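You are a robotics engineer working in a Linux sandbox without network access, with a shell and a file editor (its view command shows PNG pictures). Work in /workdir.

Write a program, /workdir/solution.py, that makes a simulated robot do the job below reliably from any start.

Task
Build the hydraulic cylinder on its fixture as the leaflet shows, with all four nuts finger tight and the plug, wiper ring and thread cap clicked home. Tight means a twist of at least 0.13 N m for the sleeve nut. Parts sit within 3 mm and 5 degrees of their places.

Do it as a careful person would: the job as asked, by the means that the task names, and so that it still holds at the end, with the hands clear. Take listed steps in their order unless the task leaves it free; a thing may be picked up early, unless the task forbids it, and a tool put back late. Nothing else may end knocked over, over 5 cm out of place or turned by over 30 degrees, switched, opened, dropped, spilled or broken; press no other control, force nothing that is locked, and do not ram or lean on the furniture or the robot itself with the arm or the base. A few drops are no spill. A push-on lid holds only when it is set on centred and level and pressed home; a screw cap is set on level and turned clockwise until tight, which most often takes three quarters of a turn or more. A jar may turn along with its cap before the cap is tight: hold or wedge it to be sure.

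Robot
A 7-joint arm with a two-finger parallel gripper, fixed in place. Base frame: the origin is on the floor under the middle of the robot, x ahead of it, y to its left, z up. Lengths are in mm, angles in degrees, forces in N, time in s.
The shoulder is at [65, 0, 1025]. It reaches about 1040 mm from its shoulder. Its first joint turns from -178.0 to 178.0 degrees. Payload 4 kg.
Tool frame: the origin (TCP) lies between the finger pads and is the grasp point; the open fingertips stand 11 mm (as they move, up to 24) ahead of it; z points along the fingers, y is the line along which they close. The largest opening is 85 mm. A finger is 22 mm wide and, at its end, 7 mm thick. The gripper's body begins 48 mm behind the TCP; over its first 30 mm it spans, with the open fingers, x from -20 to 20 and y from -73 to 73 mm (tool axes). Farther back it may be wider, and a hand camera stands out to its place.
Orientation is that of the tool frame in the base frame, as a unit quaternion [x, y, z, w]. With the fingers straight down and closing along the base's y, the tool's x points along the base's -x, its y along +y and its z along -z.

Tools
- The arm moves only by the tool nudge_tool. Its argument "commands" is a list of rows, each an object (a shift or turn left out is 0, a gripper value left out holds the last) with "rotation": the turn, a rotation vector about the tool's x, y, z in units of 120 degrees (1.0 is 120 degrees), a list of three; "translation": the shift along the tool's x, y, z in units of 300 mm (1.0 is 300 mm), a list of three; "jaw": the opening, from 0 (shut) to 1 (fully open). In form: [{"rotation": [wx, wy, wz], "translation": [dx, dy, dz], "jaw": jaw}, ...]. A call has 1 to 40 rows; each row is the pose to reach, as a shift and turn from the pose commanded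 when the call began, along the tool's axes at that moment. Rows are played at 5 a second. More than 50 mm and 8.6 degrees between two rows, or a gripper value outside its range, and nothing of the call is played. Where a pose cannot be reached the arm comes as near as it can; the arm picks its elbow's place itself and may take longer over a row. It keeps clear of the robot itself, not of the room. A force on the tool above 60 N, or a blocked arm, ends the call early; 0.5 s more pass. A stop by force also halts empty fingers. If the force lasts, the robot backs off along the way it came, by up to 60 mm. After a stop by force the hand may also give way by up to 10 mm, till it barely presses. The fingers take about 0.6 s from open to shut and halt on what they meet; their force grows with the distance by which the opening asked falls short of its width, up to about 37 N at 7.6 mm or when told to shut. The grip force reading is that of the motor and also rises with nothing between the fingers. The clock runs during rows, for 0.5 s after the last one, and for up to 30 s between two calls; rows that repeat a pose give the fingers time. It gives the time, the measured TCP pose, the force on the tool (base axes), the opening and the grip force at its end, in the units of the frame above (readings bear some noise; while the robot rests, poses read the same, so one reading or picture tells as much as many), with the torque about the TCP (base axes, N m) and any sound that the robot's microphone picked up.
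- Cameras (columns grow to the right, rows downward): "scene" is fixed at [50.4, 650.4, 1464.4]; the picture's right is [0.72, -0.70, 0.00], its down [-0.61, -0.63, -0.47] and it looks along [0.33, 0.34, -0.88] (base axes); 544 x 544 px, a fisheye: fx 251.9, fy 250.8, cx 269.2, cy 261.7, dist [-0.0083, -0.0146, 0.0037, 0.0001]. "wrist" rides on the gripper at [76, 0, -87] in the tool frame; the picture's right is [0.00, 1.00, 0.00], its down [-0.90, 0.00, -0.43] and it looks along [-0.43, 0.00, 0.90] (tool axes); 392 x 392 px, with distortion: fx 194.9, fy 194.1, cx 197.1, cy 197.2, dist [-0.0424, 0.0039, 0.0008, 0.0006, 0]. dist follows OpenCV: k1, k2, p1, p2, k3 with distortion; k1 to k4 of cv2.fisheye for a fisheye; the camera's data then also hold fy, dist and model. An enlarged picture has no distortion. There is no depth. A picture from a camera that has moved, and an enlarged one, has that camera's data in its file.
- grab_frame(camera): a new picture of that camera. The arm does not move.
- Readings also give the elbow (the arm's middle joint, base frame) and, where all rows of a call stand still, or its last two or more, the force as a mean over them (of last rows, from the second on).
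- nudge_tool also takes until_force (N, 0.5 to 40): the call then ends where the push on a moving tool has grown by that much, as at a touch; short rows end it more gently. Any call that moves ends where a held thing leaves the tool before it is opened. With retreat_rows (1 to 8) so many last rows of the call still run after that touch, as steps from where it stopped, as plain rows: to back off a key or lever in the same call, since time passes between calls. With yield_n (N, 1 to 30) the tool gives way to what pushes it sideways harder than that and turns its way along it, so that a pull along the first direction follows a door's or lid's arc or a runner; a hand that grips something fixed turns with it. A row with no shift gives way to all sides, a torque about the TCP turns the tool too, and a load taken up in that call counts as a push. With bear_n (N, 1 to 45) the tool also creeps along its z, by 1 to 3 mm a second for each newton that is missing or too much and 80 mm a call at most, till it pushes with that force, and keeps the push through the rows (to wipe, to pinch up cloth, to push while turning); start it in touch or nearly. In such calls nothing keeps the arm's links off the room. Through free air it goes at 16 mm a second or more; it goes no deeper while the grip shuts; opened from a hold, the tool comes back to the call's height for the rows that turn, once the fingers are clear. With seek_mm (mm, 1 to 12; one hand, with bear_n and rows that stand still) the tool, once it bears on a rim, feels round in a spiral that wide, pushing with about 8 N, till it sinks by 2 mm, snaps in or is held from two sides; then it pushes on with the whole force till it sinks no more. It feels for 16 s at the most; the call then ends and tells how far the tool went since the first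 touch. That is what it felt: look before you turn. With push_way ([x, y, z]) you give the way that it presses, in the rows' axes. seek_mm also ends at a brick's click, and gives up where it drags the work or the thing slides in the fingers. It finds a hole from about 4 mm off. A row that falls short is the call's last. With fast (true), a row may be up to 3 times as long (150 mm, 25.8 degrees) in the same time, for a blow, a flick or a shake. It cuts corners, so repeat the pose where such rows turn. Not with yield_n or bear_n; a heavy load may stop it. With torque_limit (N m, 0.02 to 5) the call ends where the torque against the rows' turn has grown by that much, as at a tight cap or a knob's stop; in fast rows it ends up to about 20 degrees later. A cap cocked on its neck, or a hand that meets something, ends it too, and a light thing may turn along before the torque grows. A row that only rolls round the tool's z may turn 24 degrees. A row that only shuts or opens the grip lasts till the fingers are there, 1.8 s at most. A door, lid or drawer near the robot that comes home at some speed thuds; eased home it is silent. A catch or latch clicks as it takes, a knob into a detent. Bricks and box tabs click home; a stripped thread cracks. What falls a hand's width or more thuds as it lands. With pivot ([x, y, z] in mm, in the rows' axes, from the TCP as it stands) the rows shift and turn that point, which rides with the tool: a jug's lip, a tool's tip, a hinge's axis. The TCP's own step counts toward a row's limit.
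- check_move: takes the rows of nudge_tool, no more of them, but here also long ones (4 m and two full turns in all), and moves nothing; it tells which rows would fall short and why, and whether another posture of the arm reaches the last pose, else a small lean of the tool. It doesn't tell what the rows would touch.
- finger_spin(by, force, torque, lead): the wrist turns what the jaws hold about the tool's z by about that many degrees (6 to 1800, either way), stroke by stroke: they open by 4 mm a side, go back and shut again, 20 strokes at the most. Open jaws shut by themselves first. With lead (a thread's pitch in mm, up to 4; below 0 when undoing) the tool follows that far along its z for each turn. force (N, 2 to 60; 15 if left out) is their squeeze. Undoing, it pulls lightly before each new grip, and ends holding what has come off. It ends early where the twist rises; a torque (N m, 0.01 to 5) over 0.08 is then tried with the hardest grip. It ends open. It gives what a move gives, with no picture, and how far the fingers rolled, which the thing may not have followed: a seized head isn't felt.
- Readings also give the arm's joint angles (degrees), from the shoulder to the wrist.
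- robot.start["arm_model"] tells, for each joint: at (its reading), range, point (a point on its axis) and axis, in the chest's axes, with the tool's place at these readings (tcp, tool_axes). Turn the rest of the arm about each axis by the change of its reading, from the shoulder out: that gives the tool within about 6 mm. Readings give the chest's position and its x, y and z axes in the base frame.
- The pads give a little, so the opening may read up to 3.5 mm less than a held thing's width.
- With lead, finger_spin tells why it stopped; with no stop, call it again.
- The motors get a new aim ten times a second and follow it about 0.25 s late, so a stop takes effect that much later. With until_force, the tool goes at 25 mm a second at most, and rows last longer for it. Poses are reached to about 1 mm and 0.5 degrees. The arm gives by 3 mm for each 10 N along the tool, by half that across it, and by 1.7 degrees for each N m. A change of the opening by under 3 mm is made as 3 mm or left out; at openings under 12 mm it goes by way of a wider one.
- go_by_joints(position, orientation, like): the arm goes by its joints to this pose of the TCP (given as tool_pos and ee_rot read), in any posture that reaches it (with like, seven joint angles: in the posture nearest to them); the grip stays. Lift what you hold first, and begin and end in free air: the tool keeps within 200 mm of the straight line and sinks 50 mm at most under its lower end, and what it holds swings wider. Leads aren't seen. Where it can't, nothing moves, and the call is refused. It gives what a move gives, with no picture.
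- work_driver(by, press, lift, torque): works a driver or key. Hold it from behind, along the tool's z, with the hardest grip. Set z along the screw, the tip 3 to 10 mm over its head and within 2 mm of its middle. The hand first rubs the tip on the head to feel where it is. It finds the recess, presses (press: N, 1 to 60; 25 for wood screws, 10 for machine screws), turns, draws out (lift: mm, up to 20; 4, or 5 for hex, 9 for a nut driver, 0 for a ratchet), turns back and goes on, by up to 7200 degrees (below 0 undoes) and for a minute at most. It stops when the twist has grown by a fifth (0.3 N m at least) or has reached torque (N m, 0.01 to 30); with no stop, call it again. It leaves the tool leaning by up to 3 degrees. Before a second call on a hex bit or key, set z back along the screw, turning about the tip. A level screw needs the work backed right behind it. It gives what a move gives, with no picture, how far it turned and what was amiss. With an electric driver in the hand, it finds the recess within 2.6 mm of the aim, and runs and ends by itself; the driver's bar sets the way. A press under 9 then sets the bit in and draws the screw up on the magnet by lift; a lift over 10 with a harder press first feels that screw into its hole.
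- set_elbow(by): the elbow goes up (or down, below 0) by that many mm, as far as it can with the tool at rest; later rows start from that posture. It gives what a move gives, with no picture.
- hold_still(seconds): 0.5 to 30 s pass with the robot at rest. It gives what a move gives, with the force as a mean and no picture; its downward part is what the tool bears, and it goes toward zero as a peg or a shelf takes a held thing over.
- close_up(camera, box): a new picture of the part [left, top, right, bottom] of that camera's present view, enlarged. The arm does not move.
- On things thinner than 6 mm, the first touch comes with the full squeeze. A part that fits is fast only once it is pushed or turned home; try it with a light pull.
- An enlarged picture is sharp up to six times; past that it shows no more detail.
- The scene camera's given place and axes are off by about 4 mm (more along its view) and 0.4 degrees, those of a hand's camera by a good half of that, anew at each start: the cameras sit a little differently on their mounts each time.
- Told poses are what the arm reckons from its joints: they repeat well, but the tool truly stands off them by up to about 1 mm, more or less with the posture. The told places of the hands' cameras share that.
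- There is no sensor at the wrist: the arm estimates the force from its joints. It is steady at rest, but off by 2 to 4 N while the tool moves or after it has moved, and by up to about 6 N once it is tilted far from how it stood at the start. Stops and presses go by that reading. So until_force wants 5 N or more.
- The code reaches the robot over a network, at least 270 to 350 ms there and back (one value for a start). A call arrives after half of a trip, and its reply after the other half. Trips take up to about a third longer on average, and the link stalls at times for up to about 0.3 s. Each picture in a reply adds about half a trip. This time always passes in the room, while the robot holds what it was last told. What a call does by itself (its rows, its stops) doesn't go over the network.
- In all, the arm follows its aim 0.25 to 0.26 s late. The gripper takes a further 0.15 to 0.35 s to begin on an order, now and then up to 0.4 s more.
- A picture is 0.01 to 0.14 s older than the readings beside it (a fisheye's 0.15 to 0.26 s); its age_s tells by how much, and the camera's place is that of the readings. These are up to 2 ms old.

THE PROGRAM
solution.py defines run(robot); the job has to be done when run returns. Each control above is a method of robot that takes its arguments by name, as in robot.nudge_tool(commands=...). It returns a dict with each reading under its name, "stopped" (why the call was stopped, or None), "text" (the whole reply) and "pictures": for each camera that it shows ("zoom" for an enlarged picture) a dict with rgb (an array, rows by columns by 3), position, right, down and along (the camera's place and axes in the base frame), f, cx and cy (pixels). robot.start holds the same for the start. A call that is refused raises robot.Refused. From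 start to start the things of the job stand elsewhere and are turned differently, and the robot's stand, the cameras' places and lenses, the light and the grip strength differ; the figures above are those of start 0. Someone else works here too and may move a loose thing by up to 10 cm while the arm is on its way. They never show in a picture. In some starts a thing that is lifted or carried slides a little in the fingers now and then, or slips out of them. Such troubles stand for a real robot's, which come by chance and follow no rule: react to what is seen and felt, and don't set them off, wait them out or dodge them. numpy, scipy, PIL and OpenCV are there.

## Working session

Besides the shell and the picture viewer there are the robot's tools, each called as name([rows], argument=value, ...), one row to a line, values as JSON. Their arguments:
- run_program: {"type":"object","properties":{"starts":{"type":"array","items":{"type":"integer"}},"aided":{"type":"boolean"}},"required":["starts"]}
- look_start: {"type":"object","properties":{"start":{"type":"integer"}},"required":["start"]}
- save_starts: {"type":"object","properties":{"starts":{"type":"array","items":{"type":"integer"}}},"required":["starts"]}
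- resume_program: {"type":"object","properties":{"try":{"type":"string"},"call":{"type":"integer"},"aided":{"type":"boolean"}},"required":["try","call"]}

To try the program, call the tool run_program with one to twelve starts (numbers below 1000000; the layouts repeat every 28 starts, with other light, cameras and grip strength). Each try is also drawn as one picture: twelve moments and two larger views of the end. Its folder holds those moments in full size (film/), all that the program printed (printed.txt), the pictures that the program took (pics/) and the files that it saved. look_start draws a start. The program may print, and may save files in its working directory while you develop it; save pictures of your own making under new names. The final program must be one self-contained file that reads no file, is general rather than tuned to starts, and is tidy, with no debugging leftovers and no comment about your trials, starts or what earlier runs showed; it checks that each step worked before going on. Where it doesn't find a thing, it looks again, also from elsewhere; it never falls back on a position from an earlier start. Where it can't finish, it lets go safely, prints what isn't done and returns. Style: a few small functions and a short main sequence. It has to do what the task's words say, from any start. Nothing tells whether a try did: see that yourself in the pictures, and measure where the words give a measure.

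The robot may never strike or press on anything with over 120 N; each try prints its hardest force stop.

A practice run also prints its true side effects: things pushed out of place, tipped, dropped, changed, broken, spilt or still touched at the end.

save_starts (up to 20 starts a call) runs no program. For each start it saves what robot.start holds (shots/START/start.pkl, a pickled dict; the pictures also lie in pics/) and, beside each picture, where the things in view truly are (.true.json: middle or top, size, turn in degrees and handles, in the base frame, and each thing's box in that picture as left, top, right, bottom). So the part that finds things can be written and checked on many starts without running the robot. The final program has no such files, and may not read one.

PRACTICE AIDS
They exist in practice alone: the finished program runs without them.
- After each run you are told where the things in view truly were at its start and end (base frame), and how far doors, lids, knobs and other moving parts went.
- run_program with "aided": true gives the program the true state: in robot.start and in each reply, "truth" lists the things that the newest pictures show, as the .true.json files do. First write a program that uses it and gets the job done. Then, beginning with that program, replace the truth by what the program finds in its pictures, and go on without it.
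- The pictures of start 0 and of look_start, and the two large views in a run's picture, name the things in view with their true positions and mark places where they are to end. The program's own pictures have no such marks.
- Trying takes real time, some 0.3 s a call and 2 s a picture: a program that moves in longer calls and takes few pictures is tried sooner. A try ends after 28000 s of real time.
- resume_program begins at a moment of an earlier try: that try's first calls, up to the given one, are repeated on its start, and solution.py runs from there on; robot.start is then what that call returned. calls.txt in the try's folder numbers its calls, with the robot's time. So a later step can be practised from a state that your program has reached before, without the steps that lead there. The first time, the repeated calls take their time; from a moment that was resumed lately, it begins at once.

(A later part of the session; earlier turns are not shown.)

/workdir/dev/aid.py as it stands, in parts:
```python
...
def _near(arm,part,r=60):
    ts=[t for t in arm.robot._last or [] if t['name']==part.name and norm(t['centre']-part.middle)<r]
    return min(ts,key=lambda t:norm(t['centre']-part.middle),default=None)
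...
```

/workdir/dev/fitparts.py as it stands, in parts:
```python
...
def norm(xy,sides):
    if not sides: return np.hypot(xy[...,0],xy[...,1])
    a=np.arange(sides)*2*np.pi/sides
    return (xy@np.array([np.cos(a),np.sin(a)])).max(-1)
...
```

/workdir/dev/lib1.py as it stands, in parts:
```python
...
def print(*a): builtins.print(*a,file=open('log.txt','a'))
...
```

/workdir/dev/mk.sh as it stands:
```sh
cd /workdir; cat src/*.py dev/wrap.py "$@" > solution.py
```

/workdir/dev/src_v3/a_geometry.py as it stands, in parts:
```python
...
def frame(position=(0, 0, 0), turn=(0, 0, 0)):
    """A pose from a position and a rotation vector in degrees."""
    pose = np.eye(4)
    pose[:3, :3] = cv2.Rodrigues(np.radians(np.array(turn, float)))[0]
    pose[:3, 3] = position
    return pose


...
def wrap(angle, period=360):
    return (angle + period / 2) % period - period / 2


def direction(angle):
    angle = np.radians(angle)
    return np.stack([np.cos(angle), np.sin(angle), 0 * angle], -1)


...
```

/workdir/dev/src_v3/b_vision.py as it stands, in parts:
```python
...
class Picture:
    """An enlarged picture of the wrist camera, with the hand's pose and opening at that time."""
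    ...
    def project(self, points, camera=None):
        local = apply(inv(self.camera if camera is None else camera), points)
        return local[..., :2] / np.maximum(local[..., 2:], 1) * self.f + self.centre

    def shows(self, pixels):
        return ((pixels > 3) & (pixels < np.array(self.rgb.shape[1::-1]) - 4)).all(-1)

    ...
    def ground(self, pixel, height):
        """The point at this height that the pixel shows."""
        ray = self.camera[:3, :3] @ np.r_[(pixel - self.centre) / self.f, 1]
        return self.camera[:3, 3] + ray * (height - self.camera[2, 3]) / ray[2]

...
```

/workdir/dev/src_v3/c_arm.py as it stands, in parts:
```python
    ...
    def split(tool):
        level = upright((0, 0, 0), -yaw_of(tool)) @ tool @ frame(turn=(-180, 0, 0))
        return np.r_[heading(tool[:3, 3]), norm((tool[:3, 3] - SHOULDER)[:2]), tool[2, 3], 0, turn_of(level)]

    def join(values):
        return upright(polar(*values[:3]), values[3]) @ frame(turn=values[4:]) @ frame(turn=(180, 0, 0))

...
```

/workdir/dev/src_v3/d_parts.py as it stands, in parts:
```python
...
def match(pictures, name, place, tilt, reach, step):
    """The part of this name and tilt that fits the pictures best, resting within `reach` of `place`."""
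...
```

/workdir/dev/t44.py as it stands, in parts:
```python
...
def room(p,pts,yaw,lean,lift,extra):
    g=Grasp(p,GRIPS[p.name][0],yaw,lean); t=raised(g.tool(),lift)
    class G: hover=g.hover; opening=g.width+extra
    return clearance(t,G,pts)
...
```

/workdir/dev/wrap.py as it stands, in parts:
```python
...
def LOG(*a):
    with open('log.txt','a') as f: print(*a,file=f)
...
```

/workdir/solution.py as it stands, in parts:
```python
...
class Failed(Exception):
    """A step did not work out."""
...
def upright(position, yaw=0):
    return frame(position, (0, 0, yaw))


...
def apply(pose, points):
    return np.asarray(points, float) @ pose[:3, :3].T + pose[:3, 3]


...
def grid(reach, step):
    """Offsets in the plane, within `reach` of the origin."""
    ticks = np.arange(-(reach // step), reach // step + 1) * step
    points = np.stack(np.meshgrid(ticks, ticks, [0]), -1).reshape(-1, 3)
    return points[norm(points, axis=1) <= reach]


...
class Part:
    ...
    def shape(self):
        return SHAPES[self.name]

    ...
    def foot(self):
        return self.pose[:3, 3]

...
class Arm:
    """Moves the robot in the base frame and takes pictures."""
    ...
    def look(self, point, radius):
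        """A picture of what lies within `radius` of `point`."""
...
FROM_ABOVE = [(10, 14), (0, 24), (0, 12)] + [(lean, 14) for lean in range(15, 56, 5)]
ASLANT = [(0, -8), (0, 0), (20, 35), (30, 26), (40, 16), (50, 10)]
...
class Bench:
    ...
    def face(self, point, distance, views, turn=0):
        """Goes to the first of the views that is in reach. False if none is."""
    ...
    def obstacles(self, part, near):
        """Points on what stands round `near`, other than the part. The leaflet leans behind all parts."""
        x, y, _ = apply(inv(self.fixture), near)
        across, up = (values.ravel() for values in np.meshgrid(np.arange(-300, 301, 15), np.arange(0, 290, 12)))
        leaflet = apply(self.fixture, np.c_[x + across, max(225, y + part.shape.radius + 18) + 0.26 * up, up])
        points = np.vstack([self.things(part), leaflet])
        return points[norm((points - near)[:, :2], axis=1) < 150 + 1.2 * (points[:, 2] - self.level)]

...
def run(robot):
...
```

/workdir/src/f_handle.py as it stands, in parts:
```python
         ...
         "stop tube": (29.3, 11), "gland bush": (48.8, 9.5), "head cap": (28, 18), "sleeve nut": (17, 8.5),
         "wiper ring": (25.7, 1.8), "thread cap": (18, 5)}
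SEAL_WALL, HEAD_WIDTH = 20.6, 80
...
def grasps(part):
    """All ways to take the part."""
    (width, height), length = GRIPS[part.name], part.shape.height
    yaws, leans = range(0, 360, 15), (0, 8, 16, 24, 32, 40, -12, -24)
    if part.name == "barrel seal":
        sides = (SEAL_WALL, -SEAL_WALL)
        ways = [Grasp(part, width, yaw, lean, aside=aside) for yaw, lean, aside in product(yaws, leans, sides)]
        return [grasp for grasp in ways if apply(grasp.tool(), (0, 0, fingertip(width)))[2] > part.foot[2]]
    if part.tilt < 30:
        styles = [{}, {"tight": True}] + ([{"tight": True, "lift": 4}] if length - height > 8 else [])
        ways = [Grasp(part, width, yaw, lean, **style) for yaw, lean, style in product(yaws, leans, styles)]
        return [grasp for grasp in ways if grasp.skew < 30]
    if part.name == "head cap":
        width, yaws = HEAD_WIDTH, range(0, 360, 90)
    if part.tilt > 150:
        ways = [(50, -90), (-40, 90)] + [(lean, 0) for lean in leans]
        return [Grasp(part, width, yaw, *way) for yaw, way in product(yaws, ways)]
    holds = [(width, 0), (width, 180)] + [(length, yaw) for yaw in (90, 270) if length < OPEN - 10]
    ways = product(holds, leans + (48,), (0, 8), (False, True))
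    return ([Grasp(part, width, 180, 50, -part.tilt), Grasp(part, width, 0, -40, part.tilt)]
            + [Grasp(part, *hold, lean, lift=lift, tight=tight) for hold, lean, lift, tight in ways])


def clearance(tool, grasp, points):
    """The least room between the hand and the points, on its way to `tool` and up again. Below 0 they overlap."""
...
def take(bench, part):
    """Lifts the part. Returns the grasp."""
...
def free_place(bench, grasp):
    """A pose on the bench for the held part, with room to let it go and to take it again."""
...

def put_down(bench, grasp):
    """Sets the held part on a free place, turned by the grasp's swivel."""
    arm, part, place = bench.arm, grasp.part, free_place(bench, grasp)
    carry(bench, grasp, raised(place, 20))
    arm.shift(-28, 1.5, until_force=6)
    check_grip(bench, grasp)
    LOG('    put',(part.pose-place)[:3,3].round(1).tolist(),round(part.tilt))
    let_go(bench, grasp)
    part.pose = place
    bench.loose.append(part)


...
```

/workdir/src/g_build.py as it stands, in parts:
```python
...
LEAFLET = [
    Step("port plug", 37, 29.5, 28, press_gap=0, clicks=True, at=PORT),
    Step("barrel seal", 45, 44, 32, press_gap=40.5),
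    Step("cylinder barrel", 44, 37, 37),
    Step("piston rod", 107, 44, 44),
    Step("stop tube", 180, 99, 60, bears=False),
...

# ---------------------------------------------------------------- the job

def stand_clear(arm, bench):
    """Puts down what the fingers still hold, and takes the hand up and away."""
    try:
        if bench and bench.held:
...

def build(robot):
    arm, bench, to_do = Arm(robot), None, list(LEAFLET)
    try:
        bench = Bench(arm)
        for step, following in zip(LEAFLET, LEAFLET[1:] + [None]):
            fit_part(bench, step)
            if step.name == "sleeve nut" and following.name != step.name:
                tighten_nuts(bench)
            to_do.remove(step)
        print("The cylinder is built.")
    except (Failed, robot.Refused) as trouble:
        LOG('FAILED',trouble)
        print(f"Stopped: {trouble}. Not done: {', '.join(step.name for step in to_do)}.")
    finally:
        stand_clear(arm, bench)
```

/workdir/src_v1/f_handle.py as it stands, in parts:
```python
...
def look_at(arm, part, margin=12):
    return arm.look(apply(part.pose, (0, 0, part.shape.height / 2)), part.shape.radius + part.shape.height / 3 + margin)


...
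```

View /workdir/dev/m221.png

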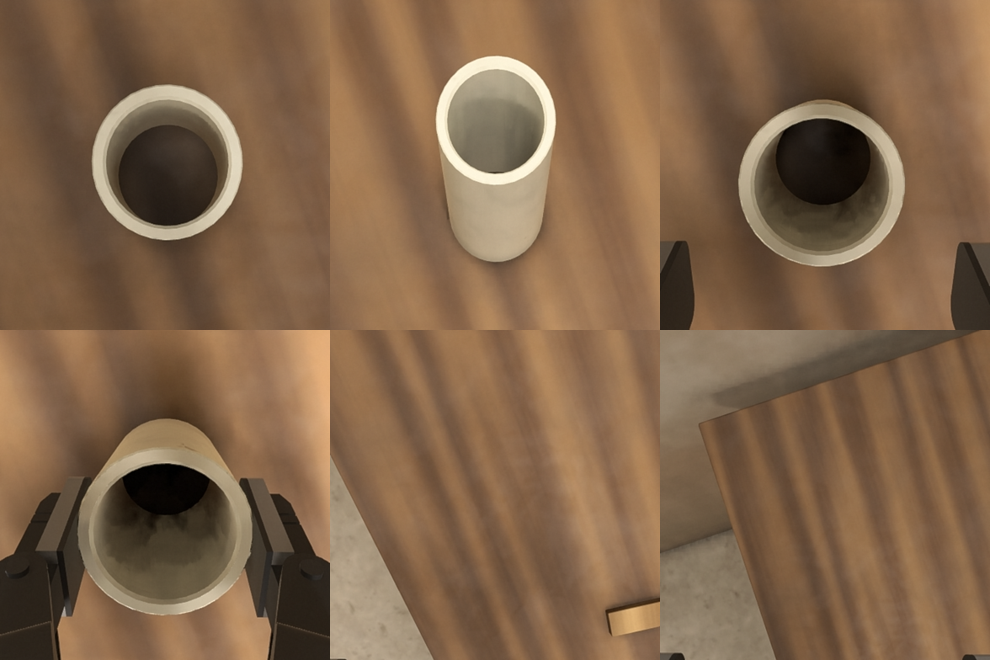

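run_program(starts=[226,228,230,231,232,233,236,238,244,248,250,251])

```text
start 226: the program ran to its end; ended at 1419 s after 394 calls; force stops 0; side effects: none; picture: runs/051_start226/film.png
truly, at the start (base frame, mm): barrel seal middle [223.0, 595.0, 754.0], turned -41.0 degrees; cylinder barrel middle [227.0, 389.0, 775.0], turned -119.0 degrees; piston rod middle [46.0, 696.0, 808.0], turned -25.0 degrees; stop tube middle [378.0, 582.0, 751.0], turned 92.0 degrees; gland bush middle [297.0, 646.0, 749.0], turned -123.0 degrees; head cap middle [447.0, 312.0, 754.0], turned -104.0 degrees; sleeve nut middle [442.0, 574.0, 750.0], turned 48.0 degrees; sleeve nut middle [455.0, 185.0, 750.0], turned 173.0 degrees; sleeve nut middle [287.0, 324.0, 750.0], turned 94.0 degrees; sleeve nut middle [467.0, 483.0, 750.0], turned -29.0 degrees; wiper ring middle [518.0, 193.0, 745.0], turned 52.0 degrees; port plug middle [520.0, 450.0, 750.0], turned -17.0 degrees; thread cap middle [529.0, 390.0, 749.0], turned -17.0 degrees
truly, at the end (base frame, mm): piston rod middle [318.0, 474.0, 852.0], turned -71.0 degrees; head cap middle [318.0, 474.0, 870.0], turned -136.0 degrees; sleeve nut middle [360.0, 474.0, 882.0], turned 135.0 degrees; sleeve nut middle [318.0, 431.0, 882.0], turned 57.0 degrees; sleeve nut middle [276.0, 474.0, 882.0], turned 27.0 degrees; sleeve nut middle [318.0, 516.0, 882.0], turned 180.0 degrees; wiper ring middle [318.0, 474.0, 889.0], turned 67.0 degrees; port plug middle [376.0, 416.0, 779.0], turned -17.0 degrees; thread cap middle [318.0, 474.0, 916.0], turned -17.0 degrees; seal rest middle [223.0, 596.0, 746.0], turned -41.0 degrees; cylinder leaflet middle [513.0, 688.0, 873.0], turned -43.0 degrees
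the stop tube slipped out; trying again
The cylinder is built.

start 228: the program ran to its end; ended at 1558 s after 466 calls; force stops 0; side effects: none; picture: runs/051_start228/film.png
truly, at the start (base frame, mm): barrel seal middle [244.0, 552.0, 754.0], turned -31.0 degrees; cylinder barrel middle [444.0, 602.0, 775.0], turned -40.0 degrees; piston rod middle [259.0, 706.0, 808.0], turned 133.0 degrees; stop tube middle [325.0, 396.0, 751.0], turned -29.0 degrees; gland bush middle [72.0, 611.0, 749.0], turned -14.0 degrees; head cap middle [776.0, 337.0, 754.0], turned -114.0 degrees; sleeve nut middle [588.0, 371.0, 750.0], turned 16.0 degrees; sleeve nut middle [557.0, 291.0, 750.0], turned 174.0 degrees; sleeve nut middle [613.0, 55.0, 750.0], turned -59.0 degrees; sleeve nut middle [377.0, 319.0, 750.0], turned 50.0 degrees; port plug middle [555.0, 527.0, 750.0], turned 85.0 degrees; thread cap middle [584.0, 425.0, 749.0], turned 115.0 degrees
truly, at the end (base frame, mm): cylinder barrel middle [424.0, 439.0, 812.0], turned -52.0 degrees; piston rod middle [424.0, 439.0, 852.0], turned 114.0 degrees; head cap middle [424.0, 439.0, 870.0], turned -136.0 degrees; sleeve nut middle [424.0, 396.0, 882.0], turned -135.0 degrees; sleeve nut middle [382.0, 439.0, 882.0], turned 68.0 degrees; sleeve nut middle [467.0, 439.0, 882.0], turned 141.0 degrees; sleeve nut middle [424.0, 481.0, 882.0], turned -5.0 degrees; wiper ring middle [424.0, 439.0, 889.0], turned 130.0 degrees; port plug middle [482.0, 381.0, 779.0], turned 89.0 degrees; thread cap middle [424.0, 439.0, 916.0], turned 123.0 degrees; seal rest middle [244.0, 552.0, 746.0], turned -31.0 degrees; cylinder leaflet middle [658.0, 655.0, 873.0], turned -51.0 degrees
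The cylinder is built.

start 230: the program ran to its end; ended at 1450 s after 405 calls; force stops 0; side effects: none; picture: runs/051_start230/film.png
truly, at the start (base frame, mm): barrel seal middle [214.0, 470.0, 754.0], turned -39.0 degrees; cylinder barrel middle [253.0, 386.0, 775.0], turned -65.0 degrees; piston rod middle [71.0, 594.0, 808.0], turned -39.0 degrees; stop tube middle [164.0, 397.0, 751.0], turned 47.0 degrees; gland bush middle [170.0, 629.0, 749.0], turned 9.0 degrees; head cap middle [291.0, 572.0, 754.0], turned -35.0 degrees; sleeve nut middle [272.0, 306.0, 750.0], turned -47.0 degrees; sleeve nut middle [537.0, 174.0, 750.0], turned 54.0 degrees; sleeve nut middle [459.0, 218.0, 750.0], turned -149.0 degrees; sleeve nut middle [650.0, 391.0, 750.0], turned 104.0 degrees; wiper ring middle [362.0, 206.0, 745.0], turned -86.0 degrees; port plug middle [513.0, 471.0, 750.0], turned -24.0 degrees; thread cap middle [492.0, 242.0, 749.0], turned -169.0 degrees; seal rest middle [214.0, 470.0, 746.0], turned -39.0 degrees
truly, at the end (base frame, mm): cylinder barrel middle [388.0, 403.0, 812.0], turned -79.0 degrees; piston rod middle [389.0, 403.0, 852.0], turned -79.0 degrees; head cap middle [389.0, 404.0, 870.0], turned -45.0 degrees; sleeve nut middle [389.0, 361.0, 882.0], turned 115.0 degrees; sleeve nut middle [431.0, 403.0, 882.0], turned -107.0 degrees; sleeve nut middle [389.0, 446.0, 882.0], turned 118.0 degrees; sleeve nut middle [346.0, 403.0, 882.0], turned -37.0 degrees; wiper ring middle [389.0, 404.0, 889.0], turned -72.0 degrees; port plug middle [447.0, 345.0, 779.0], turned -41.0 degrees; thread cap middle [389.0, 404.0, 916.0], turned -154.0 degrees; seal rest middle [214.0, 470.0, 746.0], turned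 -38.0 degrees; cylinder leaflet middle [683.0, 557.0, 873.0], turned -49.0 degrees
the fingers did not close on the sleeve nut; trying again
The cylinder is built.

start 231: the program ran to its end; ended at 1505 s after 443 calls; force stops 0; side effects: none; picture: runs/051_start231/film.png
truly, at the start (base frame, mm): barrel seal middle [215.0, 485.0, 754.0], turned -17.0 degrees; cylinder barrel middle [212.0, 625.0, 775.0], turned 40.0 degrees; piston rod middle [354.0, 617.0, 808.0], turned -139.0 degrees; stop tube middle [327.0, 417.0, 751.0], turned 174.0 degrees; gland bush middle [240.0, 742.0, 749.0], turned -114.0 degrees; head cap middle [654.0, 94.0, 754.0], turned 34.0 degrees; sleeve nut middle [528.0, 306.0, 750.0], turned 80.0 degrees; sleeve nut middle [432.0, 238.0, 750.0], turned 142.0 degrees; wiper ring middle [429.0, 315.0, 745.0], turned 27.0 degrees; port plug middle [727.0, 161.0, 750.0], turned 107.0 degrees; thread cap middle [542.0, 183.0, 749.0], turned 129.0 degrees
truly, at the end (base frame, mm): cylinder barrel middle [459.0, 474.0, 812.0], turned 10.0 degrees; piston rod middle [460.0, 474.0, 852.0], turned -150.0 degrees; head cap middle [460.0, 474.0, 870.0], turned 44.0 degrees; sleeve nut middle [459.0, 516.0, 882.0], turned -58.0 degrees; sleeve nut middle [417.0, 474.0, 882.0], turned 26.0 degrees; sleeve nut middle [502.0, 474.0, 882.0], turned -46.0 degrees; sleeve nut middle [459.0, 432.0, 882.0], turned -10.0 degrees; wiper ring middle [460.0, 474.0, 889.0], turned 42.0 degrees; port plug middle [517.0, 416.0, 779.0], turned 136.0 degrees; thread cap middle [460.0, 474.0, 916.0], turned 159.0 degrees; cylinder leaflet middle [649.0, 719.0, 873.0], turned -59.0 degrees; seal rest middle [215.0, 484.0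, 746.0], turned -18.0 degrees
the fingers did not close on the stop tube; trying again
The cylinder is built.

start 232: the program ran to its end; ended at 1509 s after 449 calls; force stops 0; side effects: none; picture: runs/051_start232/film.png
truly, at the start (base frame, mm): barrel seal middle [408.0, 390.0, 754.0], turned -63.0 degrees; cylinder barrel middle [637.0, 90.0, 775.0], turned 171.0 degrees; piston rod middle [491.0, 581.0, 808.0], turned -91.0 degrees; stop tube middle [688.0, 280.0, 751.0], turned 136.0 degrees; gland bush middle [698.0, 412.0, 749.0], turned -112.0 degrees; head cap middle [736.0, -13.0, 754.0], turned -121.0 degrees; sleeve nut middle [420.0, 282.0, 750.0], turned -112.0 degrees; sleeve nut middle [637.0, 253.0, 750.0], turned 100.0 degrees; sleeve nut middle [609.0, -77.0, 750.0], turned -1.0 degrees; sleeve nut middle [466.0, -2.0, 750.0], turned -32.0 degrees; wiper ring middle [457.0, 132.0, 745.0], turned 64.0 degrees; port plug middle [573.0, 138.0, 751.0], turned 8.0 degrees; thread cap middle [428.0, 79.0, 749.0], turned 71.0 degrees
truly, at the end (base frame, mm): cylinder barrel middle [560.0, 260.0, 812.0], turned 153.0 degrees; piston rod middle [560.0, 260.0, 852.0], turned -146.0 degrees; head cap middle [561.0, 260.0, 870.0], turned 180.0 degrees; sleeve nut middle [530.0, 230.0, 882.0], turned 10.0 degrees; sleeve nut middle [530.0, 290.0, 882.0], turned -13.0 degrees; sleeve nut middle [590.0, 230.0, 882.0], turned -154.0 degrees; sleeve nut middle [590.0, 290.0, 882.0], turned -167.0 degrees; wiper ring middle [561.0, 260.0, 889.0], turned 50.0 degrees; port plug middle [560.0, 178.0, 779.0], turned -8.0 degrees; thread cap middle [560.0, 260.0, 916.0], turned 55.0 degrees; seal rest middle [408.0, 390.0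, 746.0], turned -63.0 degrees; cylinder leaflet middle [917.0, 356.0, 873.0], turned -87.0 degrees
The cylinder is built.

start 233: the program ran to its end; ended at 1608 s after 486 calls; force stops 0; side effects: none; picture: runs/051_start233/film.png
truly, at the start (base frame, mm): barrel seal middle [186.0, 560.0, 754.0], turned -67.0 degrees; cylinder barrel middle [61.0, 562.0, 775.0], turned -77.0 degrees; piston rod middle [317.0, 329.0, 808.0], turned 114.0 degrees; stop tube middle [408.0, 542.0, 751.0], turned 80.0 degrees; gland bush middle [297.0, 684.0, 749.0], turned -1.0 degrees; head cap middle [531.0, 143.0, 754.0], turned -39.0 degrees; sleeve nut middle [275.0, 374.0, 750.0], turned 116.0 degrees; sleeve nut middle [361.0, 194.0, 750.0], turned -104.0 degrees; sleeve nut middle [223.0, 357.0, 750.0], turned -89.0 degrees; sleeve nut middle [429.0, 259.0, 750.0], turned -102.0 degrees; wiper ring middle [580.0, 419.0, 745.0], turned -94.0 degrees; port plug middle [580.0, 273.0, 750.0], turned -51.0 degrees; thread cap middle [507.0, 346.0, 749.0], turned 0.0 degrees
truly, at the end (base frame, mm): cylinder barrel middle [354.0, 439.0, 812.0], turned -159.0 degrees; piston rod middle [354.0, 439.0, 852.0], turned 115.0 degrees; head cap middle [353.0, 439.0, 870.0], turned -46.0 degrees; sleeve nut middle [311.0, 439.0, 882.0], turned -39.0 degrees; sleeve nut middle [353.0, 396.0, 882.0], turned 107.0 degrees; sleeve nut middle [353.0, 481.0, 882.0], turned 62.0 degrees; sleeve nut middle [396.0, 439.0, 882.0], turned 76.0 degrees; wiper ring middle [353.0, 439.0, 889.0], turned -88.0 degrees; port plug middle [411.0, 381.0, 779.0], turned -35.0 degrees; thread cap middle [354.0, 439.0, 916.0], turned 0.0 degrees; seal rest middle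 [163.0, 600.0, 746.0], turned -17.0 degrees; cylinder leaflet middle [568.0, 706.0, 873.0], turned -38.0 degrees
the cylinder barrel slipped out; trying again
the wiper ring slipped out; trying again
The cylinder is built.

start 236: the program ran to its end; ended at 1471 s after 423 calls; force stops 0; side effects: none; picture: runs/051_start236/film.png
truly, at the start (base frame, mm): barrel seal middle [265.0, 548.0, 754.0], turned -35.0 degrees; cylinder barrel middle [71.0, 603.0, 775.0], turned 163.0 degrees; piston rod middle [198.0, 588.0, 808.0], turned -73.0 degrees; stop tube middle [363.0, 596.0, 751.0], turned 140.0 degrees; gland bush middle [309.0, 671.0, 749.0], turned 15.0 degrees; head cap middle [419.0, 224.0, 754.0], turned -141.0 degrees; sleeve nut middle [479.0, 302.0, 750.0], turned 80.0 degrees; sleeve nut middle [224.0, 459.0, 750.0], turned -78.0 degrees; sleeve nut middle [446.0, 132.0, 750.0], turned 94.0 degrees; sleeve nut middle [458.0, 468.0, 750.0], turned -179.0 degrees; wiper ring middle [554.0, 362.0, 745.0], turned 84.0 degrees; port plug middle [629.0, 304.0, 750.0], turned 89.0 degrees; thread cap middle [558.0, 283.0, 749.0], turned -110.0 degrees
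truly, at the end (base frame, mm): cylinder barrel middle [353.0, 439.0, 812.0], turned 115.0 degrees; piston rod middle [354.0, 439.0, 852.0], turned -111.0 degrees; head cap middle [354.0, 439.0, 870.0], turned -135.0 degrees; sleeve nut middle [396.0, 438.0, 882.0], turned -106.0 degrees; sleeve nut middle [354.0, 396.0, 882.0], turned 106.0 degrees; sleeve nut middle [354.0, 481.0, 882.0], turned -4.0 degrees; sleeve nut middle [311.0, 438.0, 882.0], turned 73.0 degrees; wiper ring middle [354.0, 439.0, 889.0], turned 99.0 degrees; port plug middle [412.0, 380.0, 779.0], turned 104.0 degrees; thread cap middle [354.0, 439.0, 916.0], turned -95.0 degrees; seal rest middle [265.0, 548.0, 746.0], turned -35.0 degrees; cylinder leaflet middle [582.0, 641.0, 873.0], turned -45.0 degrees
the fingers did not close on the sleeve nut; trying again
The cylinder is built.

start 238: the program ran to its end; ended at 1653 s after 500 calls; force stops 0; side effects: none; picture: runs/051_start238/film.png
truly, at the start (base frame, mm): barrel seal middle [301.0, 446.0, 754.0], turned -38.0 degrees; cylinder barrel middle [162.0, 702.0, 775.0], turned -17.0 degrees; piston rod middle [341.0, 697.0, 808.0], turned 10.0 degrees; stop tube middle [267.0, 846.0, 751.0], turned 167.0 degrees; gland bush middle [456.0, 694.0, 749.0], turned 31.0 degrees; head cap middle [710.0, 163.0, 754.0], turned 105.0 degrees; sleeve nut middle [540.0, 159.0, 750.0], turned -135.0 degrees; sleeve nut middle [611.0, 265.0, 750.0], turned -144.0 degrees; sleeve nut middle [568.0, 392.0, 750.0], turned 63.0 degrees; sleeve nut middle [472.0, 276.0, 750.0], turned 29.0 degrees; wiper ring middle [512.0, 534.0, 745.0], turned -4.0 degrees; thread cap middle [383.0, 386.0, 749.0], turned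 71.0 degrees; seal rest middle [301.0, 446.0, 746.0], turned -38.0 degrees
truly, at the end (base frame, mm): piston rod middle [424.0, 509.0, 852.0], turned -11.0 degrees; head cap middle [425.0, 509.0, 870.0], turned 135.0 degrees; sleeve nut middle [467.0, 509.0, 882.0], turned -27.0 degrees; sleeve nut middle [382.0, 509.0, 882.0], turned 146.0 degrees; sleeve nut middle [424.0, 552.0, 882.0], turned -58.0 degrees; sleeve nut middle [424.0, 467.0, 882.0], turned -128.0 degrees; wiper ring middle [425.0, 509.0, 889.0], turned -7.0 degrees; port plug middle [482.0, 451.0, 779.0], turned 60.0 degrees; thread cap middle [424.0, 509.0, 916.0], turned 116.0 degrees; seal rest middle [301.0, 446.0, 746.0], turned -38.0 degrees; cylinder leaflet middle [686.0, 680.0, 873.0], turned -48.0 degrees
the port plug is not where it was; trying again
the cylinder barrel slipped out; trying again
the piston rod did not sit well in the fingers; trying again
The cylinder is built.

start 244: the program ran to its end; ended at 1389 s after 394 calls; force stops 0; side effects: none; picture: runs/051_start244/film.png
truly, at the start (base frame, mm): barrel seal middle [241.0, 522.0, 754.0], turned -23.0 degrees; cylinder barrel middle [498.0, 514.0, 775.0], turned -154.0 degrees; piston rod middle [156.0, 608.0, 808.0], turned -120.0 degrees; stop tube middle [325.0, 376.0, 751.0], turned 176.0 degrees; gland bush middle [386.0, 636.0, 749.0], turned -12.0 degrees; head cap middle [584.0, 377.0, 754.0], turned 144.0 degrees; sleeve nut middle [672.0, 212.0, 750.0], turned 139.0 degrees; sleeve nut middle [487.0, 280.0, 750.0], turned 55.0 degrees; sleeve nut middle [439.0, 551.0, 750.0], turned 22.0 degrees; sleeve nut middle [520.0, 300.0, 750.0], turned -159.0 degrees; wiper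 ring middle [601.0, 56.0, 745.0], turned -46.0 degrees; port plug middle [552.0, 215.0, 750.0], turned 3.0 degrees; thread cap middle [569.0, 281.0, 749.0], turned -125.0 degrees
truly, at the end (base frame, mm): piston rod middle [424.0, 439.0, 852.0], turned -150.0 degrees; head cap middle [425.0, 439.0, 870.0], turned 135.0 degrees; sleeve nut middle [424.0, 396.0, 882.0], turned 13.0 degrees; sleeve nut middle [382.0, 439.0, 882.0], turned -36.0 degrees; sleeve nut middle [424.0, 481.0, 882.0], turned 178.0 degrees; sleeve nut middle [467.0, 439.0, 882.0], turned 15.0 degrees; wiper ring middle [425.0, 439.0, 889.0], turned 0.0 degrees; port plug middle [482.0, 381.0, 779.0], turned 18.0 degrees; thread cap middle [424.0, 439.0, 916.0], turned -112.0 degrees; seal rest middle [241.0, 522.0, 746.0], turned -23.0 degrees; cylinder leaflet middle [715.0, 573.0, 873.0], turned -33.0 degrees
The cylinder is built.

start 248: the program ran to its end; ended at 1512 s after 427 calls; force stops 0; side effects: none; picture: runs/051_start248/film.png
truly, at the start (base frame, mm): barrel seal middle [427.0, 464.0, 754.0], turned -109.0 degrees; cylinder barrel middle [542.0, 467.0, 775.0], turned -132.0 degrees; piston rod middle [533.0, 576.0, 808.0], turned 146.0 degrees; stop tube middle [331.0, 302.0, 751.0], turned -2.0 degrees; gland bush middle [712.0, 423.0, 749.0], turned 108.0 degrees; head cap middle [373.0, 213.0, 754.0], turned -164.0 degrees; sleeve nut middle [713.0, 21.0, 750.0], turned 80.0 degrees; sleeve nut middle [400.0, 2.0, 750.0], turned -45.0 degrees; sleeve nut middle [498.0, 131.0, 750.0], turned 114.0 degrees; sleeve nut middle [615.0, 236.0, 750.0], turned -68.0 degrees; wiper ring middle [481.0, 68.0, 745.0], turned -31.0 degrees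; port plug middle [544.0, -13.0, 750.0], turned -72.0 degrees; thread cap middle [456.0, -15.0, 749.0], turned -8.0 degrees
truly, at the end (base frame, mm): piston rod middle [510.0, 310.0, 852.0], turned 84.0 degrees; head cap middle [510.0, 310.0, 870.0], turned 179.0 degrees; sleeve nut middle [480.0, 340.0, 882.0], turned 40.0 degrees; sleeve nut middle [540.0, 280.0, 882.0], turned 148.0 degrees; sleeve nut middle [480.0, 280.0, 882.0], turned -53.0 degrees; sleeve nut middle [540.0, 340.0, 882.0], turned 135.0 degrees; wiper ring middle [510.0, 310.0, 889.0], turned -46.0 degrees; port plug middle [510.0, 228.0, 779.0], turned -75.0 degrees; thread cap middle [510.0, 310.0, 916.0], turned -12.0 degrees; seal rest middle [427.0, 464.0, 746.0], turned -109.0 degrees; cylinder leaflet middle [867.0, 209.0, 873.0], turned -92.0 degrees
The cylinder is built.

start 250: the program ran to its end; ended at 1514 s after 435 calls; force stops 0; side effects: none; picture: runs/051_start250/film.png
truly, at the start (base frame, mm): barrel seal middle [136.0, 590.0, 754.0], turned -23.0 degrees; cylinder barrel middle [284.0, 746.0, 775.0], turned -167.0 degrees; piston rod middle [151.0, 776.0, 808.0], turned 108.0 degrees; stop tube middle [101.0, 449.0, 751.0], turned 169.0 degrees; gland bush middle [22.0, 678.0, 749.0], turned 24.0 degrees; head cap middle [481.0, 281.0, 754.0], turned -165.0 degrees; sleeve nut middle [290.0, 317.0, 750.0], turned -93.0 degrees; sleeve nut middle [391.0, 362.0, 750.0], turned 164.0 degrees; sleeve nut middle [302.0, 373.0, 750.0], turned -60.0 degrees; sleeve nut middle [272.0, 253.0, 750.0], turned -59.0 degrees; wiper ring middle [459.0, 502.0, 745.0], turned -40.0 degrees; port plug middle [602.0, 353.0, 750.0], turned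 84.0 degrees; thread cap middle [616.0, 233.0, 749.0], turned 97.0 degrees; seal rest middle [136.0, 590.0, 746.0], turned -23.0 degrees
truly, at the end (base frame, mm): cylinder barrel middle [318.0, 474.0, 812.0], turned 164.0 degrees; piston rod middle [319.0, 474.0, 852.0], turned 71.0 degrees; head cap middle [319.0, 474.0, 870.0], turned -135.0 degrees; sleeve nut middle [276.0, 474.0, 882.0], turned 147.0 degrees; sleeve nut middle [318.0, 431.0, 882.0], turned 112.0 degrees; sleeve nut middle [318.0, 516.0, 882.0], turned -178.0 degrees; sleeve nut middle [361.0, 474.0, 882.0], turned 20.0 degrees; wiper ring middle [319.0, 474.0, 889.0], turned -40.0 degrees; port plug middle [376.0, 416.0, 779.0], turned 99.0 degrees; thread cap middle [319.0, 474.0, 916.0], turned 113.0 degrees; seal rest middle [136.0, 590.0, 746.0], turned -23.0 degrees; cylinder leaflet middle [586.0, 649.0, 873.0], turned -43.0 degrees
The cylinder is built.

start 251: the program ran to its end; ended at 1532 s after 453 calls; force stops 0; side effects: none; picture: runs/051_start251/film.png
truly, at the start (base frame, mm): barrel seal middle [588.0, 441.0, 754.0], turned -58.0 degrees; cylinder barrel middle [724.0, 367.0, 775.0], turned -126.0 degrees; piston rod middle [527.0, 547.0, 808.0], turned 73.0 degrees; stop tube middle [639.0, 371.0, 751.0], turned 120.0 degrees; gland bush middle [624.0, 530.0, 749.0], turned -174.0 degrees; head cap middle [644.0, -45.0, 754.0], turned -7.0 degrees; sleeve nut middle [498.0, 169.0, 750.0], turned 115.0 degrees
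truly, at the end (base frame, mm): cylinder barrel middle [610.0, 210.0, 812.0], turned -155.0 degrees; piston rod middle [610.0, 210.0, 852.0], turned 11.0 degrees; head cap middle [611.0, 210.0, 870.0], turned 0.0 degrees; sleeve nut middle [580.0, 180.0, 882.0], turned 8.0 degrees; sleeve nut middle [580.0, 240.0, 882.0], turned -179.0 degrees; sleeve nut middle [640.0, 240.0, 882.0], turned -46.0 degrees; sleeve nut middle [640.0, 180.0, 882.0], turned -38.0 degrees; wiper ring middle [611.0, 210.0, 889.0], turned 32.0 degrees; port plug middle [610.0, 128.0, 779.0], turned 17.0 degrees; thread cap middle [610.0, 210.0, 916.0], turned 110.0 degrees; seal rest middle [589.0, 441.0, 746.0], turned -58.0 degrees; cylinder leaflet middle [947.0, 141.0, 873.0], turned -88.0 degrees
the stop tube is not where it was; trying again
The cylinder is built.
```

```bash
cd /workdir && python3 - <<'EOF'
from PIL import Image, ImageDraw
import json,glob,numpy as np
fs=sorted(glob.glob('runs/051_start233/pics/*_zoom.png'))
sel=fs[19:43]
W=Image.new('RGB',(6*210,4*210))
for i,f in enumerate(sel):
    im=Image.open(f).resize((210,210)); ImageDraw.Draw(im).text((3,3),f.split('/')[-1][:3],fill=(255,255,0)); W.paste(im,(i%6*210,i//6*210))
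W.save('dev/m233.png')
EOF
```

```text
(no output)
```

View /workdir/dev/m233.png

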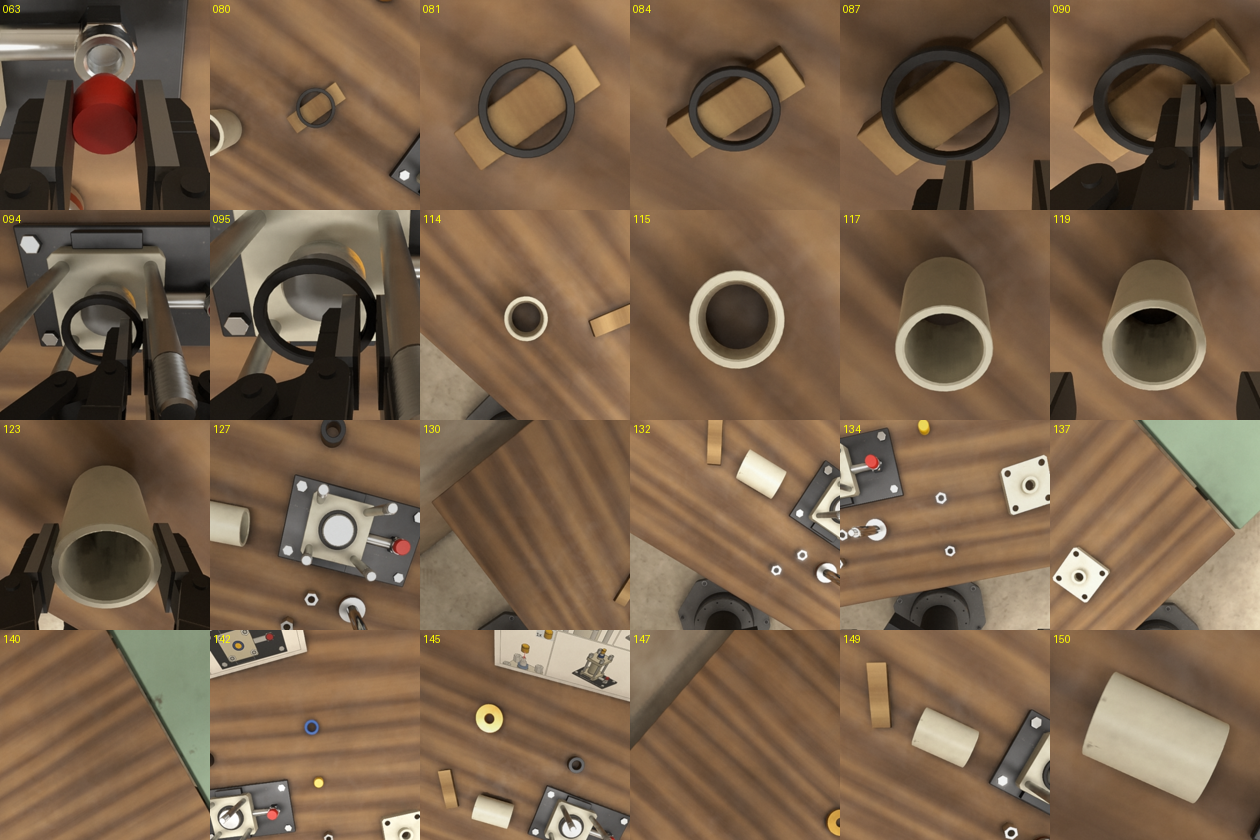

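```bash
cd /workdir && cat > dev/t53.py <<'EOF'
import glob,pickle,sys,time
from multiprocessing import Pool
exec(''.join(open(f).read() for f in sorted(glob.glob('/workdir/src/*.py'))))
cv2.setNumThreads(1)
def load(f):
    d=pickle.load(open(f,'rb')); data=dict(d['data'],rgb=cv2.imdecode(d['png'],-1))
    tool=frame(d['tool'][0],Rotation.from_quat(d['tool'][1]).as_rotvec(degrees=True))
    return d,Picture(data,tool,d['gap'],d['mount'])
def job(run):
    out=[]; rng=np.random.default_rng(1); n=0; first=0
    for f in sorted(glob.glob(run+'/p*.pk')):
        d=pickle.load(open(f,'rb'))
        if 'inspect' not in d['who'] or not d['truth']: continue
        t=[t for t in d['truth'] if t['name']=='seal rest']
        if not t: continue
        t=t[0]; c=np.array(t['centre']); d,p=load(f)
        if not p.shows(p.project(c+45*direction(np.arange(0,360,45)))).all(): continue
        seal=[s for s in d['truth'] if s['name']=='barrel seal' and norm((s['centre']-c)[:2])<10]
        yaw=[v for k,v in t.items() if k.startswith('turn') or k=='yaw'][0]; level=d['fixture'][2,3]
        if seal and first<1: first+=1; r=match([p],'seal rest',(*c[:2],level),0,12,1.5); kind='home'; empty=0
        elif not seal and n<2:
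            n+=1; t0=time.time(); r=match([p],'seal rest',(*(c[:2]+rng.uniform(-50,50,2)),level),0,120,1.5); kind='bare %.0fs'%(time.time()-t0)
            away=c[:2]+(p.ground(p.centre,level)-c)[:2]/max(norm((p.ground(p.centre,level)-c)[:2]),1)*150
            empty=match([p],'seal rest',(*away,level),0,120,1.5).score
        else: continue
        out.append(f"{kind} s{r.score:.2f} e{norm((r.middle-c)[:2]):.1f}/{wrap(r.yaw-yaw,180):.0f} f{empty:.2f}")
    return run[-9:]+' '+' | '.join(out)
with Pool(4) as P:
    for l in P.imap(job,sorted(glob.glob('/workdir/runs/04[34689]_start*'))): print(l,flush=True)
EOF
timeout 560 python3 dev/t53.py
```

```text
3_start10 home s0.94 e0.8/-0 f0.00
3_start13 home s0.87 e0.3/-1 f0.00 | bare 3s s0.86 e0.5/-1 f0.67 | bare 3s s0.83 e0.7/-1 f0.63
3_start18 home s0.86 e1.0/-1 f0.00
43_start2 home s0.84 e1.1/0 f0.00 | bare 2s s1.00 e1.7/0 f0.70
3_start27 home s0.92 e0.2/0 f0.00 | bare 3s s0.87 e1.1/0 f0.74 | bare 3s s0.77 e1.0/0 f0.81
43_start7 home s0.94 e0.2/-1 f0.00
4_start10 home s0.92 e0.7/-0 f0.00
4_start13 home s0.93 e0.4/-1 f0.00
44_start2 home s0.88 e0.9/0 f0.00 | bare 3s s1.00 e1.3/0 f0.23 | bare 3s s1.00 e1.6/0 f0.64
4_start20 home s0.97 e0.6/0 f0.00 | bare 3s s0.83 e1.9/0 f0.47
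4_start24 home s0.94 e0.3/0 f0.00 | bare 3s s0.97 e0.8/0 f0.75 | bare 3s s1.00 e1.4/0 f0.42
46_start2 home s0.88 e1.2/1 f0.00 | bare 2s s1.00 e1.5/0 f0.61
6_start88 home s0.89 e0.9/0 f0.00
6_start89 home s0.94 e0.6/0 f0.00
_start152 home s0.80 e0.3/-0 f0.00 | bare 3s s1.00 e0.1/-1 f0.23 | bare 3s s1.00 e0.5/-0 f0.57
_start161 home s0.92 e0.4/-1 f0.00
_start165 home s0.97 e0.2/0 f0.00 | bare 3s s1.00 e0.2/0 f0.83
_start189 home s0.81 e1.3/-1 f0.00 | bare 3s s0.90 e0.3/-1 f0.39 | bare 3s s0.90 e0.2/-0 f0.36
_start193 home s0.92 e0.5/0 f0.00 | bare 3s s0.86 e0.9/0 f0.69 | bare 2s s1.00 e1.2/0 f0.56
9_start90 home s0.97 e0.3/0 f0.00 | bare 3s s1.00 e0.0/-0 f0.46
9_start91 home s0.92 e0.4/-1 f0.00
9_start92 home s0.83 e1.5/0 f0.00
9_start93 home s0.83 e1.1/-1 f0.00
9_start94 home s0.94 e0.6/-0 f0.00 | bare 3s s1.00 e0.4/-0 f0.56 | bare 2s s1.00 e0.4/-0 f0.52
9_start95 home s0.90 e0.7/-0 f0.00
9_start96 home s0.72 e0.9/-1 f0.00 | bare 2s s1.00 e0.4/-1 f0.33 | bare 2s s1.00 e0.3/-0 f0.46
9_start97 home s0.93 e0.9/-1 f0.00
9_start98 home s0.80 e2.4/-1 f0.00
9_start99 home s0.92 e1.3/1 f0.00 | bare 2s s1.00 e0.8/0 f0.30
```

```bash
cd /workdir && cp -r src dev/src_v4 && python3 - <<'EOF'
p='src/f_handle.py'; s=open(p).read()
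s=s.replace('"wiper ring": (25.7, 1.8), "thread cap": (18, 5)}','"wiper ring": (25.7, 1.8), "thread cap": (18, 5), "seal rest": (24, 2)}')
s=s.replace('''    yaws, leans = range(0, 360, 15), (0, 8, 16, 24, 32, 40, -12, -24)
''','''    yaws = (90, 270) if part.name == "seal rest" else range(0, 360, 15)
    leans = (0, 8, 16, 24, 32, 40, -12, -24)
''')
s=s.replace('''def put_down(bench, grasp):
    """Sets the held part on a free place, turned by the grasp's swivel."""
    arm, part, place = bench.arm, grasp.part, free_place(bench, grasp)
''','''def put_down(bench, grasp, place=None):
    """Sets the held part on this place or on a free one, turned by the grasp's swivel."""
    arm, part, place = bench.arm, grasp.part, free_place(bench, grasp) if place is None else place
''')
open(p,'w').write(s)
p='src/g_build.py'; s=open(p).read()
s=s.replace('''# ---------------------------------------------------------------- the job

def stand_clear''','''# ---------------------------------------------------------------- tidying up

def spot_prop(bench, home):
    """Where a prop is now: at its own place or, by further views, round about."""
    pictures = []
    for reach, views, turn in ((20, FROM_ABOVE, 0), (120, ASLANT, 0), (120, ASLANT, 50), (120, ASLANT, -50)):
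        bench.face(home.middle, 330, views, turn)
        pictures.append(bench.arm.look(home.middle, 150))
        pictures[-1].others = bench.fitted
        prop = match(pictures, home.name, home.foot, 0, reach, 1.5)
        LOG('    prop',(prop.foot-home.foot).round(1).tolist(),round(wrap(prop.yaw-home.yaw,180)),round(prop.score,2))
        if prop.score > 0.65:
            return prop
    raise Failed(f"the {home.name} was not found")


def way_home(bench, grasp, home):
    """The pose nearest to a held prop's old one at which the hand has room."""
    points = bench.obstacles(grasp.part, home.middle)
    for turn in sorted(range(0, 360, 15), key=lambda turn: abs(wrap(turn, home.shape.period))):
        for offset in sorted(grid(20, 10), key=norm):
            place = upright(home.foot + offset, home.yaw + turn)
            if clearance(place @ inv(grasp.held), grasp, points) > 4:
                return place
    raise Failed(f"there is no room to put the {home.name} back")


def put_back(bench, home):
    """Returns a prop to its place if a falling part has knocked it aside."""
    for _ in range(5):
        prop = spot_prop(bench, home)
        if norm(prop.foot - home.foot) < 35 and abs(wrap(prop.yaw - home.yaw, home.shape.period)) < 22:
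            return
        bench.loose = [prop]
        try:
            grasp = take(bench, prop)
            put_down(bench, grasp, way_home(bench, grasp, home))
        except Lost as trouble:
            print(f"{trouble}; trying again")
            bench.held = None
    raise Failed(f"the {home.name} is not back in its place")


def stand_clear''')
s=s.replace('''

def build(robot):''','''

# ---------------------------------------------------------------- the job

def build(robot):''')
s=s.replace('''    arm, bench, to_do = Arm(robot), None, list(LEAFLET)
''','''    arm, bench, to_do = Arm(robot), None, [step.name for step in LEAFLET] + ["tidying up"]
''')
s=s.replace('''            to_do.remove(step)
''','''            to_do.remove(step.name)
        while bench.props:
            put_back(bench, bench.props.pop())
''')
s=s.replace("{', '.join(step.name for step in to_do)}","{', '.join(to_do)}")
open(p,'w').write(s)
EOF
cat > dev/e27.py <<'EOF'
_put_back=put_back
def put_back(bench,home):
    def report(tag):
        t=_near(bench.arm,home,200)
        if t: print(tag,round(norm((t['centre']-home.middle)[:2])),'mm',round(wrap([v for k,v in t.items() if k.startswith('turn') or k=='yaw'][0]-home.yaw,180)),'deg',end='; ')
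    _put_back(bench,home); report('first')
    rng=np.random.default_rng(int(home.foot[0]))
    for k in range(3):
        try:
            prop=spot_prop(bench,home); bench.loose=[prop]; g=take(bench,prop)
            for _ in range(300):
                place=upright(home.foot+rng.uniform(20,100)*direction(rng.uniform(0,360)),home.yaw+rng.uniform(30,150)+180*rng.integers(2))
                pts=bench.obstacles(prop,place[:3,3])
                if clearance(place@inv(g.held),g,pts)>5 and cKDTree(pts[:,:2]).query(apply(place,prop.shape.hull)[:,:2])[0].min()>8 and abs(apply(inv(bench.fixture),place[:3,3])[1])<140: break
            put_down(bench,g,place); look_at(bench.arm,prop); report('moved')
        except Lost as e: print('test lost',e); bench.held=None
        _put_back(bench,home); report('back')
EOF
sh dev/mk.sh dev/aid.py dev/e27.py dev/main.py && python3 -m py_compile solution.py && tail -22 src/g_build.py
```

```text
    arm.shift(max(HIGH - arm.tool[2, 3], 0), 10)


# ---------------------------------------------------------------- the job

def build(robot):
    arm, bench, to_do = Arm(robot), None, [step.name for step in LEAFLET] + ["tidying up"]
    try:
        bench = Bench(arm)
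        for step, following in zip(LEAFLET, LEAFLET[1:] + [None]):
            fit_part(bench, step)
            if step.name == "sleeve nut" and following.name != step.name:
                tighten_nuts(bench)
            to_do.remove(step.name)
        while bench.props:
            put_back(bench, bench.props.pop())
        print("The cylinder is built.")
    except (Failed, robot.Refused) as trouble:
        LOG('FAILED',trouble)
        print(f"Stopped: {trouble}. Not done: {', '.join(to_do)}.")
    finally:
        stand_clear(arm, bench)
```

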